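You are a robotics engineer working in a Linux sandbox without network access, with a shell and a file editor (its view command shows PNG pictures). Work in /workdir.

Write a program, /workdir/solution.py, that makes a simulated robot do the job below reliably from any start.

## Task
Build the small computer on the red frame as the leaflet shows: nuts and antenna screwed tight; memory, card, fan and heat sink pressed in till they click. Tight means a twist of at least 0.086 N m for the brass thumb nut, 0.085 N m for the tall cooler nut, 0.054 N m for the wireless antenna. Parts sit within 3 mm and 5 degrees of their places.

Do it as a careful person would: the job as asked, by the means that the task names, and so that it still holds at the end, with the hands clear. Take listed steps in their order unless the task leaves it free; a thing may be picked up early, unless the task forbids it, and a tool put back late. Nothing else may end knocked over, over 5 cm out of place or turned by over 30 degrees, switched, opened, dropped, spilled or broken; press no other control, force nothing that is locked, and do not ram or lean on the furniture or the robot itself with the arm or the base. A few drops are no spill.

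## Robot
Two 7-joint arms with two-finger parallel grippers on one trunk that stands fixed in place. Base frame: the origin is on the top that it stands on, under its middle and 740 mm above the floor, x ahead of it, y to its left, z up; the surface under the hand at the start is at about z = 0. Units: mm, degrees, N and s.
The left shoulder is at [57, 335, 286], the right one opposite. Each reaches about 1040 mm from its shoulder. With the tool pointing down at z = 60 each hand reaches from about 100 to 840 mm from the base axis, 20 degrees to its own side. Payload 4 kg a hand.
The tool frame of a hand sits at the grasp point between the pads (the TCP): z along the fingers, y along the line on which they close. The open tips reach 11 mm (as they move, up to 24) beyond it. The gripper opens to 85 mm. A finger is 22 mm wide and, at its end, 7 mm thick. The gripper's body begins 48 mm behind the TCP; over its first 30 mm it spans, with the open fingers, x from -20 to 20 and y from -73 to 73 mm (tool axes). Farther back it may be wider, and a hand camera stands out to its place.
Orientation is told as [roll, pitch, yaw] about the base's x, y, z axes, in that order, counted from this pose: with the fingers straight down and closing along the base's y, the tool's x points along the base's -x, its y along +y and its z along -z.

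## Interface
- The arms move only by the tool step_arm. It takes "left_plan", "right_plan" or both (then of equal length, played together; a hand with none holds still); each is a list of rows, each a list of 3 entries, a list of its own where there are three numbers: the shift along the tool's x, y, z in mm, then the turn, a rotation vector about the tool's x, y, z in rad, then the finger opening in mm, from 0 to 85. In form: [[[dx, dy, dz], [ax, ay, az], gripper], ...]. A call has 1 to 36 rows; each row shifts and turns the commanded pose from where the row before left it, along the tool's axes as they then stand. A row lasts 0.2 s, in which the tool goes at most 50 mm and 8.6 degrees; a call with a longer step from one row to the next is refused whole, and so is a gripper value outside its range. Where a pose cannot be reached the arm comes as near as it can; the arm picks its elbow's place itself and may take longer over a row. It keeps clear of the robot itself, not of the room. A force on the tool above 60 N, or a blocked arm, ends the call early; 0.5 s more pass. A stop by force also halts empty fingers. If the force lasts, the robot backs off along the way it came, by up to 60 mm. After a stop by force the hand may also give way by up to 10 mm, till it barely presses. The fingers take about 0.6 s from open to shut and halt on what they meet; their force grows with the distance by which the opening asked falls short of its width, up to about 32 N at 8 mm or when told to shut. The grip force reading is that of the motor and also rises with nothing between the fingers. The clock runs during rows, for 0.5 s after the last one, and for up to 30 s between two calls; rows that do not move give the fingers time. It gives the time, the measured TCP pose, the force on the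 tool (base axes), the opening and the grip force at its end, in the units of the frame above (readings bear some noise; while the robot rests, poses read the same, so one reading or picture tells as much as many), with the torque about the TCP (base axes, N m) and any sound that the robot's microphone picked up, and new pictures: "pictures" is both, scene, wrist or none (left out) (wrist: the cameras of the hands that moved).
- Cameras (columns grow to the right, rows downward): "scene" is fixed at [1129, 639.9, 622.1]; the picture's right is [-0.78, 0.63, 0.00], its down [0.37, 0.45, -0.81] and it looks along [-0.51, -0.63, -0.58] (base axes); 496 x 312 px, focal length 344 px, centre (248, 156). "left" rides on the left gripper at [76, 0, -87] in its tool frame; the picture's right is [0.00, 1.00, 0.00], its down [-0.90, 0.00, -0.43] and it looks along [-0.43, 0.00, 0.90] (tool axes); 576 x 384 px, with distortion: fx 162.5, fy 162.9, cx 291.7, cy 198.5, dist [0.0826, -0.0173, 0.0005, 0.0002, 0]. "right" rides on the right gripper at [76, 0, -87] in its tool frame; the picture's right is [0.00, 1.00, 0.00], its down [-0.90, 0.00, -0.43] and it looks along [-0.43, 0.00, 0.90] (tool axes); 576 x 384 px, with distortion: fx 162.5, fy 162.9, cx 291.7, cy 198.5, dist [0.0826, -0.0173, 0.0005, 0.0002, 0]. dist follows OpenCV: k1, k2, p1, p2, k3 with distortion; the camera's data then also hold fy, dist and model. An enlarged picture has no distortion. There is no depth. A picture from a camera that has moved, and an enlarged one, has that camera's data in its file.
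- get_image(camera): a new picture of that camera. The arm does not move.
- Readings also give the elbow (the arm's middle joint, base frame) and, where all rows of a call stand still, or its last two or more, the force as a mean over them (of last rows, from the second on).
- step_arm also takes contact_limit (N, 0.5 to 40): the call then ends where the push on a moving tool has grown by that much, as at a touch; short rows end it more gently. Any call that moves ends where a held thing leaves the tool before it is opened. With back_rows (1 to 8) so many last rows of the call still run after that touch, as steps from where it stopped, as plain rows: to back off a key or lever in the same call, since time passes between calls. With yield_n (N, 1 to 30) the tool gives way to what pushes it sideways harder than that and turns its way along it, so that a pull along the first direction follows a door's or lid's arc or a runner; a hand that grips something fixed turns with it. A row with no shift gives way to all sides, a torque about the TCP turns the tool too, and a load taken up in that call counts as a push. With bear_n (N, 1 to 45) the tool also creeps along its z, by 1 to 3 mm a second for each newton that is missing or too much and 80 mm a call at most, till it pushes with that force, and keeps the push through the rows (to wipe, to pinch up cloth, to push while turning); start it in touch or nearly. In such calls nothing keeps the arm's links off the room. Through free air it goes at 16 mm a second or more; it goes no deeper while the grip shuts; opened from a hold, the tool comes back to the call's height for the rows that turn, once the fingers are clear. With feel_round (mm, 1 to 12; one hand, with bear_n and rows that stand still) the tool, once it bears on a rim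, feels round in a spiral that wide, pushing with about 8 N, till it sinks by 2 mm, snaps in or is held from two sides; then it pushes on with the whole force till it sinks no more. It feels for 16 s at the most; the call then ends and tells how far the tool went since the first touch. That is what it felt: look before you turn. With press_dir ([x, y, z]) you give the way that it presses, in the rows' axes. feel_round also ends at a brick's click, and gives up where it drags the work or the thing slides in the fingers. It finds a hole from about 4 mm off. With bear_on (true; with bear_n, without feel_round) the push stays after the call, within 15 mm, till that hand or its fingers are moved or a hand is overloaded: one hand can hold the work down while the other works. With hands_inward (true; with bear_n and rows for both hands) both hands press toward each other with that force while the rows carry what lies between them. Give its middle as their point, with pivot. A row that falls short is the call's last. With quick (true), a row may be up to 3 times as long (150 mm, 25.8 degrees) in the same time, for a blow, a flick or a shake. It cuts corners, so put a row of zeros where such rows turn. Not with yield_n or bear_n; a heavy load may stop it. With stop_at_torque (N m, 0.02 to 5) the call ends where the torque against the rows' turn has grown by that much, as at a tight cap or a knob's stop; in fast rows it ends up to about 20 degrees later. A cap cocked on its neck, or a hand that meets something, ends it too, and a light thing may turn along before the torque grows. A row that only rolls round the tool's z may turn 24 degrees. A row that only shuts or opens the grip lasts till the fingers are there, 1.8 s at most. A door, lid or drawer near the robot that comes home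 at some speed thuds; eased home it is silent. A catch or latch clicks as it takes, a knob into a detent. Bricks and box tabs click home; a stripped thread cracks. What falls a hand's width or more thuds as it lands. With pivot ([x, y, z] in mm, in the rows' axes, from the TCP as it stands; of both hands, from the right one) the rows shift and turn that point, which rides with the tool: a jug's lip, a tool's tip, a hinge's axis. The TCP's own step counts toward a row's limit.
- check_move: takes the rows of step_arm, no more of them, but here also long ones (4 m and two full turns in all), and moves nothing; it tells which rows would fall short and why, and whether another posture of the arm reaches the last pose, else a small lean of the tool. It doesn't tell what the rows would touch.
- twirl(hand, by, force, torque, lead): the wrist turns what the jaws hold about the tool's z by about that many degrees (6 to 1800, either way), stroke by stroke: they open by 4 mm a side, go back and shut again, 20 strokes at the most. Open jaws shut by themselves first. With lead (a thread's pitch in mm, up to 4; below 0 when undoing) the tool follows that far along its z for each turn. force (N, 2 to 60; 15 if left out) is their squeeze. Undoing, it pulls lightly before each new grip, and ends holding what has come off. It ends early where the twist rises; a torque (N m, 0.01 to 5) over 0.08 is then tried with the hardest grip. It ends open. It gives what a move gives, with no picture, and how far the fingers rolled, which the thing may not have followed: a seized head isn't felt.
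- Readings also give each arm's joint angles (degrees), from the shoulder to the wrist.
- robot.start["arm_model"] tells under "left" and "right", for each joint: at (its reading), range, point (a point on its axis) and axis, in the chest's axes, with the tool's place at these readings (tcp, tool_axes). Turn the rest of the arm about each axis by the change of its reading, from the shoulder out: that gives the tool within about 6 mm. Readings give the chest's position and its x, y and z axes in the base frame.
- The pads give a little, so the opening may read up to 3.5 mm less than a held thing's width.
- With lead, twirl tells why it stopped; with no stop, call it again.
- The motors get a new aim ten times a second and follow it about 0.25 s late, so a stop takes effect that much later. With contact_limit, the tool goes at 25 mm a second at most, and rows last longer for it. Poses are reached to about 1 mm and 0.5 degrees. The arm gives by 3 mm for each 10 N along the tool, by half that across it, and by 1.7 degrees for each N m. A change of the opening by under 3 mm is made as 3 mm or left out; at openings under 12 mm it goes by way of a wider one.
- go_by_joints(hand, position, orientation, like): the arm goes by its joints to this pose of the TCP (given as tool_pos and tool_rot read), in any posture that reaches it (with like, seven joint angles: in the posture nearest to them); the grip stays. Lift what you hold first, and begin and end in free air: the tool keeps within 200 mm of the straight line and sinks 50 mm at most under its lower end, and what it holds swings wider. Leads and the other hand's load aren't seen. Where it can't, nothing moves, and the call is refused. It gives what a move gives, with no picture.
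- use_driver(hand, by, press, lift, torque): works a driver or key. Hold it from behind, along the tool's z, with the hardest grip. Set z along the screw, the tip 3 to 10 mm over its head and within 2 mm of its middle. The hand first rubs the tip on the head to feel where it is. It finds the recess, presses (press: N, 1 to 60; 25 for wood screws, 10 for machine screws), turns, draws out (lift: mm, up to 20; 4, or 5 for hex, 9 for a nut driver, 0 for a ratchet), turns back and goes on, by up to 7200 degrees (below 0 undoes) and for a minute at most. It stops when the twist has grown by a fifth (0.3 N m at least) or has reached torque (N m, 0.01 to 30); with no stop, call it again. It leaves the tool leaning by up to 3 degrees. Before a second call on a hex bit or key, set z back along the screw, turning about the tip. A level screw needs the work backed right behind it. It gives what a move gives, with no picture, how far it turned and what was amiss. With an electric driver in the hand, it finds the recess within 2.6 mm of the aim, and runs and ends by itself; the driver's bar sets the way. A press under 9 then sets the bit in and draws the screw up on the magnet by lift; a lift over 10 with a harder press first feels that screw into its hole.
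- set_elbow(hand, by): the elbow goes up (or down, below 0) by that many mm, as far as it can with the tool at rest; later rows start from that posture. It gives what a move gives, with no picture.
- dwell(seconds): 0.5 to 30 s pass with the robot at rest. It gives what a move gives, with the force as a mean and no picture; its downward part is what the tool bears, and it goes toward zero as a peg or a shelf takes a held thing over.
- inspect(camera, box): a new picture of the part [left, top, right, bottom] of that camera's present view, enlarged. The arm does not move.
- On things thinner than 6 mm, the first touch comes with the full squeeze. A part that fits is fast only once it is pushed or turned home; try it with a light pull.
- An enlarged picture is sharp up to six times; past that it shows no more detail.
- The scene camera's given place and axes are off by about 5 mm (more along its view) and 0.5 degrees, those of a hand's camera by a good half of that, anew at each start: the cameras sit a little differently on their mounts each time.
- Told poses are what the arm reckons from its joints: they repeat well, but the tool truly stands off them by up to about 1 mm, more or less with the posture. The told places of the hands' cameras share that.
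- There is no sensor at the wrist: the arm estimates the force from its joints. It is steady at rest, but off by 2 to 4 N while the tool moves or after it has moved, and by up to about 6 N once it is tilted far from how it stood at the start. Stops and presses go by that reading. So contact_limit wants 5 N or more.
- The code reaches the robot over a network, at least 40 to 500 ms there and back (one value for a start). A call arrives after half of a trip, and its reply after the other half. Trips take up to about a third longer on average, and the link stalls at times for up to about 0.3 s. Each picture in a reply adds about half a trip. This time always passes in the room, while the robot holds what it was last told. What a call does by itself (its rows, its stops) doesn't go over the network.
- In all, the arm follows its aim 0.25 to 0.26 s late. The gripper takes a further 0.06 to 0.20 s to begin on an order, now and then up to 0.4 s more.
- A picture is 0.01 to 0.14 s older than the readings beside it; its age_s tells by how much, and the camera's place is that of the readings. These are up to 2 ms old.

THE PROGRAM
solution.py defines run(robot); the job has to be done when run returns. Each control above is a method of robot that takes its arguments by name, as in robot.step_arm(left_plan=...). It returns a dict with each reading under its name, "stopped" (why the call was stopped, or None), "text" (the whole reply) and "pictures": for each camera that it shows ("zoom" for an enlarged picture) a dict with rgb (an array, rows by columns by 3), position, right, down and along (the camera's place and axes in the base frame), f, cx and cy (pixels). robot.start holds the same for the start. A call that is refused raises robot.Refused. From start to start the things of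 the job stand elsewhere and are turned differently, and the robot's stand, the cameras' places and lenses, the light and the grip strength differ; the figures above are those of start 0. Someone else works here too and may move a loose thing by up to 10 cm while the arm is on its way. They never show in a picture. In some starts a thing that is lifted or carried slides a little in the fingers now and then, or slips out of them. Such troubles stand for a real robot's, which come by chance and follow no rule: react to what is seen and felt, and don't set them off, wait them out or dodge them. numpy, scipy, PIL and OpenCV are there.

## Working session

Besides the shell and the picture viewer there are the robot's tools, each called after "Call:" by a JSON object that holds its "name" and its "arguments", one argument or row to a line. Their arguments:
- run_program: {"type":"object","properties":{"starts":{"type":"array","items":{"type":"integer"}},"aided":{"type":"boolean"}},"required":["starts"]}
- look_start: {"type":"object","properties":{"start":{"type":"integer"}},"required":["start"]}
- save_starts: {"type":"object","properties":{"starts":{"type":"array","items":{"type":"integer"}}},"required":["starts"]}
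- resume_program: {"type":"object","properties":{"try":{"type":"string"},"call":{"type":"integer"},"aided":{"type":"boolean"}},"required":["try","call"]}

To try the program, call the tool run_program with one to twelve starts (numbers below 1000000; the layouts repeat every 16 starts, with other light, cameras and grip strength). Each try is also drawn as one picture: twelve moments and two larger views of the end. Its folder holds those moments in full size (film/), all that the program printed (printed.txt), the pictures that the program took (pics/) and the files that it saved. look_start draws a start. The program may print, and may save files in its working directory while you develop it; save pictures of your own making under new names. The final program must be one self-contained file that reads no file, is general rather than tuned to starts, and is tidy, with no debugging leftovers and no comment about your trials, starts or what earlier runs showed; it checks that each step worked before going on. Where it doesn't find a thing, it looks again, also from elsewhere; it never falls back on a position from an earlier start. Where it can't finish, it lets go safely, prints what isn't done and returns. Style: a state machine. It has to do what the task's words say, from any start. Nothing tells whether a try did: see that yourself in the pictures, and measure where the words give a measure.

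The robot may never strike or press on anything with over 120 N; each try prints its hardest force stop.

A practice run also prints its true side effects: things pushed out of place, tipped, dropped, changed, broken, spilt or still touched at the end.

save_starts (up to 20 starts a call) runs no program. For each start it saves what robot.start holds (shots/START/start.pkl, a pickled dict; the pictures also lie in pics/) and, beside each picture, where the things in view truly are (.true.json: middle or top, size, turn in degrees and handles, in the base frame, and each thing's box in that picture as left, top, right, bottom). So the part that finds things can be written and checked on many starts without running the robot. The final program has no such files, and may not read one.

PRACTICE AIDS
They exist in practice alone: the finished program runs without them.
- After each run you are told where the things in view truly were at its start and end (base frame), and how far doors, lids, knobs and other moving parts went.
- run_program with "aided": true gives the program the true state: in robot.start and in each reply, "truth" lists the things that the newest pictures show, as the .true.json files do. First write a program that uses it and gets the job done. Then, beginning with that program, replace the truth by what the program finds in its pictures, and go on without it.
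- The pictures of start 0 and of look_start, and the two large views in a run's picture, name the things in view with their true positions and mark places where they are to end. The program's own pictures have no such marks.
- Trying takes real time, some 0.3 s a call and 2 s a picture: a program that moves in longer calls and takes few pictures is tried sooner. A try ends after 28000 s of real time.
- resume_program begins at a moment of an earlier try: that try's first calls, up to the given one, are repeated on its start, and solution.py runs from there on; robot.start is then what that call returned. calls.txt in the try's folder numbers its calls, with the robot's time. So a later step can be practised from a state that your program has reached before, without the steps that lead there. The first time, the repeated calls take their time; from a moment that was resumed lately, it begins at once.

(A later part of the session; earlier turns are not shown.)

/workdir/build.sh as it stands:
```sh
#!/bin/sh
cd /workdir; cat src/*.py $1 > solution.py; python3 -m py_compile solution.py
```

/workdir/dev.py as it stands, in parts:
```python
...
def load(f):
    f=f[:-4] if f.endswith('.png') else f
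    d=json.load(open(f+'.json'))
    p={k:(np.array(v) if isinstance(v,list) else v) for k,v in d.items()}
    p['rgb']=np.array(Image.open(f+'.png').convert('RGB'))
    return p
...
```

```bash
cd /workdir && cat t_collect.py && cat meas.py && cat mont.py && ls runs && python3 - <<'E'
import pickle
s=pickle.load(open('shots/0/start.pkl','rb'))
print(s.keys()); print(s['text'][:3000])
E
cat shots/0/pics/*scene*.true.json | head -80
```

```text
def run(robot):
    import pickle
    arms={n:Arm(robot,n) for n in('left','right')}
    pics=robot.start['pictures']
    views=[View(pics['scene'])]+[a.view_of(pics[n]) for n,a in arms.items()]
    frame=spot_frame(views); out={'truth':{}, 'frame':frame}
    mid=carry(frame,FRAME.middle)
    def keep(v): v.smooth=None; v._tints={}; return dict(v.__dict__)
    for n,a in arms.items():
        out[n]=o={'cal':[],'sv':[]}
        way=unit((mid-a.shoulder)*(1,1,0)); dist=np.linalg.norm((mid-a.shoulder)[:2]); across=np.cross(Z,way)*a.side
        base=mid-way*max(dist-640,0)
        ms=[]
        for sw,z,off,back in ((90,210,30,0),(180,170,0,40),(270,140,-10,10),(40,150,-50,50)):
            g=a.drawn_in(a.facing([*(base+across*off-way*back)[:2],z],sw),715)
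            a.go(*a.sweep(a.aim,g),rest=3)
            v=a.look_at(carry(frame,FRAME.corners)); ms.append(gap(np.eye(4),inverse(a.pose)@v.told)); o['cal'].append(keep(v))
        o['ms']=ms
        o['pads']=keep(a.look_at(carry(a.pose,pads_shape(a.opening).points),5))
        for y in (70,240,410):
            p=carry(frame,[-50,50+a.side*y,230]); 
            g=a.drawn_in(shift(p)@turn(Z,90*a.side)@DOWNWARD@shift(-55,0,0),715)
            a.go(*a.sweep(a.aim,g))
            r=robot.inspect(camera=n,box=[125,0,455,220])
            for t in r.get('truth',[]) if isinstance(r.get('truth'),list) else r.get('truth',{}).get('things',[]): out['truth'][(t['name'],tuple(t['centre']))]=t
            o['sv'].append(keep(a.view_of(r['pictures']['zoom'])))
        o['told_mount']=a.told_mount
    pickle.dump(out,open('C.pkl','wb'))
exec(open('/workdir/src/a_geom.py').read()); exec(open('/workdir/src/c_view.py').read())
from PIL import Image
import pickle, dev
np.set_printoptions(precision=2,suppress=True,linewidth=170)
def tip(w): return 11+np.sqrt(57.15**2-(w/2-4.9)**2)-43.04
def hand_solids(w):
    t=tip(w); B=[[(-20,-75,-150),(20,75,-48)],[(-38,-38,-200),(38,38,-62)]]
    for s in(-1,1):
        for xs,ys,zs in(((-11,11),(w/2,w/2+7),(t-38,t)),((-8,8),(w/2+6,w/2+15),(t-38,t-6)),((-20,20),(w/2+2,w/2+30),(t-75,t-34)),((-20,20),(max(w/2-20,3),68),(-60,t-50))):
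            y=sorted([s*ys[0],s*ys[1]]); B.append([(xs[0],y[0],zs[0]),(xs[1],y[1],zs[1])])
    return np.array(B,float)
def T_(pr):
    T=np.eye(4);T[:3,:3]=pr[1];T[:3,3]=pr[0];return T
D=pickle.load(open('/workdir/runs/008_start4/D.pkl','rb'))
def V(i,m=np.zeros(6)): return View(D[i][3],nudged(np.eye(4),m),T_(D[i][2]))
def overlay(view,items,sc=2,fingers=True):
    im=cv2.resize(view.rgb,None,fx=sc,fy=sc,interpolation=cv2.INTER_CUBIC)
    for sh,T in items:
        _,px,_=visible_edges(sh,T,view,(),fingers)
        for u,v in (px+.5)*sc-.5: cv2.circle(im,(int(u*16),int(v*16)),12,(255,0,255),-1,cv2.LINE_AA,4)
    return im
def sheet(ims,cols,out='/workdir/v/a.png'):
    h=max(i.shape[0] for i in ims);w=max(i.shape[1] for i in ims);W=np.zeros((h*((len(ims)+cols-1)//cols),w*cols,3),np.uint8)
    for k,i in enumerate(ims): W[h*(k//cols):h*(k//cols)+i.shape[0],w*(k%cols):w*(k%cols)+i.shape[1]]=i
    Image.fromarray(W).save(out)
def measure(build,par,free,T,views,sigT,reaches=(2,1.5,1,1,.7,.5,.4,.4),fingers=True,quiet=False):
    """fit shape parameters and the pose"""
    par=dict(par); sig=np.array(list(sigT)+[1.5]*len(free))
    for reach in reaches:
        sh=build(par); J=[];M=[];W=[];L=[]
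        alt=[build({**par,k:par[k]+1e-3}) for k in free]
        for v in views:
            eye=carry(inverse(T),v.eye); P,Tn=sh.edges(eye); pl=carry(T,P)
            keep=v.sees(pl,(),fingers)&~piercing(T,sh.solids,pl,v.eye)
            if keep.sum()<4: continue
            px=v.project(pl[keep]); al=unit(v.project(carry(T,P[keep]+.1*Tn[keep]))-px); n=al[:,::-1]*(1,-1)
            lim=max(1.5,reach*v.scale(pl[keep].mean(0))); m,w=match_edges(v,px,n,lim)
            cols=[((v.project(carry(nudged(T,a*1e-3),P[keep]))-px)*n).sum(1)/1e-3 for a in np.eye(6)]
            for s in alt:
                Q=s.edges(eye)[0]
                cols.append(((v.project(carry(T,Q[keep]))-px)*n).sum(1)/1e-3 if len(Q)==len(P) else np.zeros(keep.sum()))
            J.append(np.column_stack(cols));M.append(m);W.append(w**2);L.append(np.full(len(m),lim))
        J,M,W,L=map(np.concatenate,(J,M,W,L)); st=np.zeros(len(sig))
        for _ in range(6):
            tr=W/(1+((M-J@st)/(.4*L))**2)**2
            st=np.linalg.solve(J.T@(J*tr[:,None])+np.diag(sig**-2),J.T@(tr*M))
        T=nudged(T,st[:6])
        for k,d in zip(free,st[6:]): par[k]+=d
    if not quiet: print('pose',gap(np.eye(4),T),'support %.2f'%np.mean((abs(M)<.8*L)&(W>.15)),{k:round(float(par[k]),2) for k in free})
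    return par,T
def calib(sh,T,idx,m=np.zeros(6),sigT=(5,5,.01,.01,.01,1)):
    vs=[V(i,m) for i in idx]
    S=[Sighting(sh,v,lambda x,v=v:(nudged(T,x[6:]),v.told@nudged(np.eye(4),m+x[:6]))) for v in vs]
    x,s=adjust(S,[3,3,3,.4,.4,.4,*sigT],(5,4,3,2,1.5,1,.7,.5,.4,.4))
    print('mount',m+x[:6],'pose',gap(np.eye(4),nudged(T,x[6:])),s); return m+x[:6],nudged(T,x[6:])
import sys,glob
from PIL import Image
# usage: mont.py out cols scale files...
out,cols,sc=sys.argv[1],int(sys.argv[2]),float(sys.argv[3]); fs=sys.argv[4:]
ims=[Image.open(f).convert('RGB') for f in fs]
w=int(max(i.width for i in ims)*sc); h=int(max(i.height for i in ims)*sc)
W=Image.new('RGB',(w*cols,h*((len(ims)+cols-1)//cols)))
from PIL import ImageDraw
for i,im in enumerate(ims):
    im=im.resize((int(im.width*sc),int(im.height*sc)),Image.LANCZOS)
    ImageDraw.Draw(im).text((2,2),fs[i].split('/')[-1][:-4],fill=(255,255,0))
    W.paste(im,(w*(i%cols),h*(i//cols)))
W.save(out)
002_start0
003_start0
004_start0
005_start0
006_start0
007_start0
008_start4
dict_keys(['stopped', 'text', 'time', 'left_tool_pos', 'left_tool_rot', 'left_force', 'left_ft_torque', 'left_grip_width', 'left_finger_force', 'left_joint angles', 'left_elbow', 'right_tool_pos', 'right_tool_rot', 'right_force', 'right_ft_torque', 'right_grip_width', 'right_finger_force', 'right_joint angles', 'right_elbow', 'chest position', 'chest axes', 'pictures', 'arm_model'])
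time: 0.0
left_tool_pos: [469.9, 273.1, 329.5]
left_tool_rot: [0.0, -0.1, 0.0]
left_force: [0.0, 0.0, 0.0]
left_ft_torque: [0.0, 0.0, 0.0]
left_grip_width: 85.3
left_finger_force: 0.1
left_joint angles: [-32.0, 24.0, -59.9, 84.3, 20.8, 83.5, 152.0]
left_elbow: [196.9, 425.8, 672.2]
right_tool_pos: [444.2, -118.5, 336.0]
right_tool_rot: [0.1, 0.1, -0.2]
right_force: [0.0, 0.0, 0.0]
right_ft_torque: [0.0, 0.0, 0.0]
right_grip_width: 85.3
right_finger_force: 0.0
right_joint angles: [8.4, 20.3, -29.7, 79.1, 9.9, 83.3, 142.1]
right_elbow: [202.1, -315.0, 682.0]
chest position: [0.2, 0.2, 285.6]
chest axes: [[1.0, 0.0, 0.0], [0.0, 1.0, 0.0], [0.0, 0.0, 1.0]]
{"time_s": 0.0, "things": [{"name": "small power supply", "centre": [750.0, 300.0, 26.0], "size": [54.0, 100.0, 40.0], "yaw": 90.0, "tilt": 0, "foot_top_z": [6.0, 46.0], "box": [263, 217, 313, 265]}, {"name": "mini motherboard", "centre": [725.0, -295.0, 46.0], "size": [170.0, 170.0, 39.0], "yaw": 90.0, "tilt": 0, "foot_top_z": [26.0, 65.0], "box": [135, 107, 205, 149]}, {"name": "processor chip", "centre": [780.0, 370.0, 19.0], "size": [40.0, 40.0, 6.0], "yaw": 90.0, "tilt": 0, "foot_top_z": [16.0, 22.0], "box": [289, 260, 315, 283]}, {"name": "copper cooler block", "centre": [565.0, -380.0, 19.0], "size": [54.0, 94.0, 26.0], "yaw": 90.0, "tilt": 0, "foot_top_z": [6.0, 32.0], "box": [186, 100, 209, 115]}, {"name": "storage drive", "centre": [540.0, 200.0, 56.0], "size": [70.0, 7.0, 100.0], "yaw": 90.0, "tilt": 0, "foot_top_z": [6.0, 106.0], "box": [308, 150, 333, 189]}, {"name": "storage drive", "centre": [540.0, 305.0, 56.0], "size": [70.0, 7.0, 100.0], "yaw": 90.0, "tilt": 0, "foot_top_z": [6.0, 106.0], "box": [338, 168, 368, 211]}, {"name": "brass thumb nut", "centre": [476.0, 220.0, 8.0], "size": [15.0, 15.0, 16.0], "yaw":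 112.0, "tilt": 0, "foot_top_z": [0.0, 16.0], "box": [335, 175, 341, 182]}, {"name": "brass thumb nut", "centre": [694.0, 355.0, 14.0], "size": [15.0, 15.0, 16.0], "yaw": 140.0, "tilt": 0, "foot_top_z": [6.0, 22.0], "box": [319, 242, 327, 251]}, {"name": "tall cooler nut", "centre": [535.0, 45.0, 25.0], "size": [14.0, 14.0, 37.0], "yaw": 90.0, "tilt": 0, "foot_top_z": [6.0, 43.0], "box": [278, 148, 283, 160]}, {"name": "tall cooler nut", "centre": [535.0, 105.0, 25.0], "size": [14.0, 14.0, 37.0], "yaw": 90.0, "tilt": 0, "foot_top_z": [6.0, 43.0], "box": [292, 157, 298, 169]}, {"name": "memory module", "centre": [735.0, 180.0, 25.0], "size": [7.0, 133.0, 38.0], "yaw": 90.0, "tilt": 0, "foot_top_z": [6.0, 44.0], "box": [236, 191, 279, 224]}, {"name": "memory module", "centre": [735.0, 225.0, 25.0], "size": [7.0, 133.0, 38.0], "yaw": 90.0, "tilt": 0, "foot_top_z": [6.0, 44.0], "box": [248, 200, 292, 236]}, {"name": "cooler fan", "centre": [522.0, -300.0, 14.0], "size": [50.0, 50.0, 15.0], "yaw": 119.0, "tilt": 0, "foot_top_z": [6.0, 21.0], "box": [210, 107, 228, 119]}, {"name": "chipset heat sink", "centre": [533.0, -203.0, 15.0], "size": [22.0, 22.0, 17.0], "yaw": 71.0, "tilt": 0, "foot_top_z": [6.0, 23.0], "box": [228, 120, 236, 128]}, {"name": "slim graphics card", "centre": [535.0, -75.0, 38.0], "size": [136.0, 16.0, 64.0], "yaw": 90.0, "tilt": 0, "foot_top_z": [6.0, 70.0], "box": [241, 116, 271, 150]}, {"name": "wireless antenna", "centre": [595.0, 375.0, 35.0], "size": [12.0, 12.0, 58.0], "yaw": 90.0, "tilt": 0, "foot_top_z": [6.0, 64.0], "box": [355, 214, 364, 235]}]}
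```

View /workdir/start0/pics/000_scene.png

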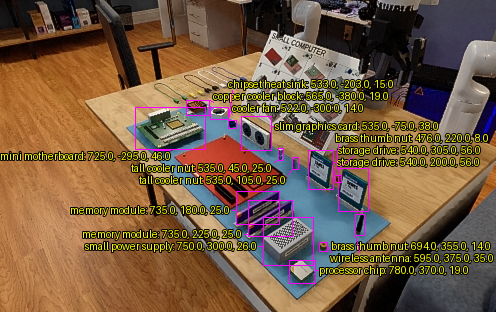

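```bash
cd /workdir && ./build.sh t_collect.py
```

```text
(no output)
```

Call:
{"name": "run_program", "arguments": {
  "starts": [0,12],
  "aided": true
}}

```text
start 0: the program ran to its end; ended at 63 s after 30 calls; force stops 0; side effects: none; picture: runs/009_start0/film.png
truly, at the start (base frame, mm): small power supply middle [750.0, 300.0, 26.0], turned 90.0 degrees; mini motherboard middle [725.0, -295.0, 46.0], turned 90.0 degrees; processor chip middle [780.0, 370.0, 19.0], turned 90.0 degrees; copper cooler block middle [565.0, -380.0, 19.0], turned 90.0 degrees; storage drive middle [540.0, 200.0, 56.0], turned 90.0 degrees; storage drive middle [540.0, 305.0, 56.0], turned 90.0 degrees; brass thumb nut middle [476.0, 220.0, 8.0], turned 112.0 degrees; brass thumb nut middle [694.0, 355.0, 14.0], turned 140.0 degrees; tall cooler nut middle [535.0, 45.0, 25.0], turned 90.0 degrees; tall cooler nut middle [535.0, 105.0, 25.0], turned 90.0 degrees; memory module middle [735.0, 180.0, 25.0], turned 90.0 degrees; memory module middle [735.0, 225.0, 25.0], turned 90.0 degrees; cooler fan middle [522.0, -300.0, 14.0], turned 119.0 degrees; chipset heat sink middle [533.0, -203.0, 15.0], turned 71.0 degrees; slim graphics card middle [535.0, -75.0, 38.0], turned 90.0 degrees; wireless antenna middle [595.0, 375.0, 35.0], turned 90.0 degrees
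truly, at the end (base frame, mm): small power supply middle [750.0, 300.0, 26.0], turned 90.0 degrees; mini motherboard middle [725.0, -295.0, 46.0], turned 90.0 degrees; processor chip middle [780.0, 370.0, 19.0], turned 90.0 degrees; copper cooler block middle [565.0, -380.0, 19.0], turned 90.0 degrees; storage drive middle [540.0, 200.0, 56.0], turned 90.0 degrees; storage drive middle [540.0, 305.0, 56.0], turned 90.0 degrees; brass thumb nut middle [476.0, 220.0, 8.0], turned 112.0 degrees; brass thumb nut middle [694.0, 355.0, 14.0], turned 140.0 degrees; tall cooler nut middle [535.0, 45.0, 25.0], turned 90.0 degrees; tall cooler nut middle [535.0, 105.0, 25.0], turned 90.0 degrees; memory module middle [735.0, 180.0, 25.0], turned 90.0 degrees; memory module middle [735.0, 225.0, 25.0], turned 90.0 degrees; cooler fan middle [522.0, -300.0, 14.0], turned 119.0 degrees; chipset heat sink middle [533.0, -203.0, 15.0], turned 71.0 degrees; slim graphics card middle [535.0, -75.0, 38.0], turned 90.0 degrees; wireless antenna middle [595.0, 375.0, 35.0], turned 90.0 degrees

start 12: the program ran to its end; ended at 67 s after 31 calls; force stops 0; side effects: none; picture: runs/009_start12/film.png
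truly, at the start (base frame, mm): small power supply middle [600.0, 350.0, 26.0], turned 90.0 degrees; mini motherboard middle [575.0, -245.0, 46.0], turned 90.0 degrees; processor chip middle [630.0, 420.0, 19.0], turned 90.0 degrees; copper cooler block middle [415.0, -330.0, 19.0], turned 90.0 degrees; storage drive middle [390.0, 250.0, 56.0], turned 90.0 degrees; storage drive middle [390.0, 355.0, 56.0], turned 90.0 degrees; brass thumb nut middle [448.0, 479.0, 8.0], turned -174.0 degrees; brass thumb nut middle [375.0, 426.0, 14.0], turned 112.0 degrees; tall cooler nut middle [385.0, 95.0, 25.0], turned 90.0 degrees; tall cooler nut middle [385.0, 155.0, 25.0], turned 90.0 degrees; memory module middle [585.0, 230.0, 25.0], turned 90.0 degrees; memory module middle [585.0, 275.0, 25.0], turned 90.0 degrees; cooler fan middle [448.0, -258.0, 14.0], turned -108.0 degrees; chipset heat sink middle [303.0, -271.0, 9.0], turned -83.0 degrees; slim graphics card middle [342.0, -114.0, 13.0], turned -81.0 degrees; wireless antenna middle [445.0, 425.0, 35.0], turned 90.0 degrees
truly, at the end (base frame, mm): small power supply middle [600.0, 350.0, 26.0], turned 90.0 degrees; mini motherboard middle [575.0, -245.0, 46.0], turned 90.0 degrees; processor chip middle [630.0, 420.0, 19.0], turned 90.0 degrees; copper cooler block middle [415.0, -330.0, 19.0], turned 90.0 degrees; storage drive middle [390.0, 250.0, 56.0], turned 90.0 degrees; storage drive middle [390.0, 355.0, 56.0], turned 90.0 degrees; brass thumb nut middle [448.0, 479.0, 8.0], turned -174.0 degrees; brass thumb nut middle [375.0, 426.0, 14.0], turned 112.0 degrees; tall cooler nut middle [385.0, 95.0, 25.0], turned 90.0 degrees; tall cooler nut middle [385.0, 155.0, 25.0], turned 90.0 degrees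; memory module middle [585.0, 230.0, 25.0], turned 90.0 degrees; memory module middle [585.0, 275.0, 25.0], turned 90.0 degrees; cooler fan middle [448.0, -258.0, 14.0], turned -108.0 degrees; chipset heat sink middle [303.0, -271.0, 9.0], turned -83.0 degrees; slim graphics card middle [342.0, -114.0, 13.0], turned -81.0 degrees; wireless antenna middle [445.0, 425.0, 35.0], turned 90.0 degrees
```

```bash
cd /workdir && ls runs/009_start12 runs/009_start12/pics | head -60 && python3 mont.py v/a.png 4 0.8 $(ls runs/009_start12/pics/*zoom*.png)
```

```text
runs/009_start12:
C.pkl
calls.txt
film
film.png
pics
printed.txt
solution.py

runs/009_start12/pics:
000_left.json
000_left.png
000_right.json
000_right.png
000_scene.json
000_scene.png
004_zoom.json
004_zoom.png
007_zoom.json
007_zoom.png
009_zoom.json
009_zoom.png
012_zoom.json
012_zoom.png
013_zoom.json
013_zoom.png
015_zoom.json
015_zoom.png
018_zoom.json
018_zoom.png
020_zoom.json
020_zoom.png
022_zoom.json
022_zoom.png
025_zoom.json
025_zoom.png
027_zoom.json
027_zoom.png
030_zoom.json
030_zoom.png
031_zoom.json
031_zoom.png
033_zoom.json
033_zoom.png
036_zoom.json
036_zoom.png
038_zoom.json
038_zoom.png
```

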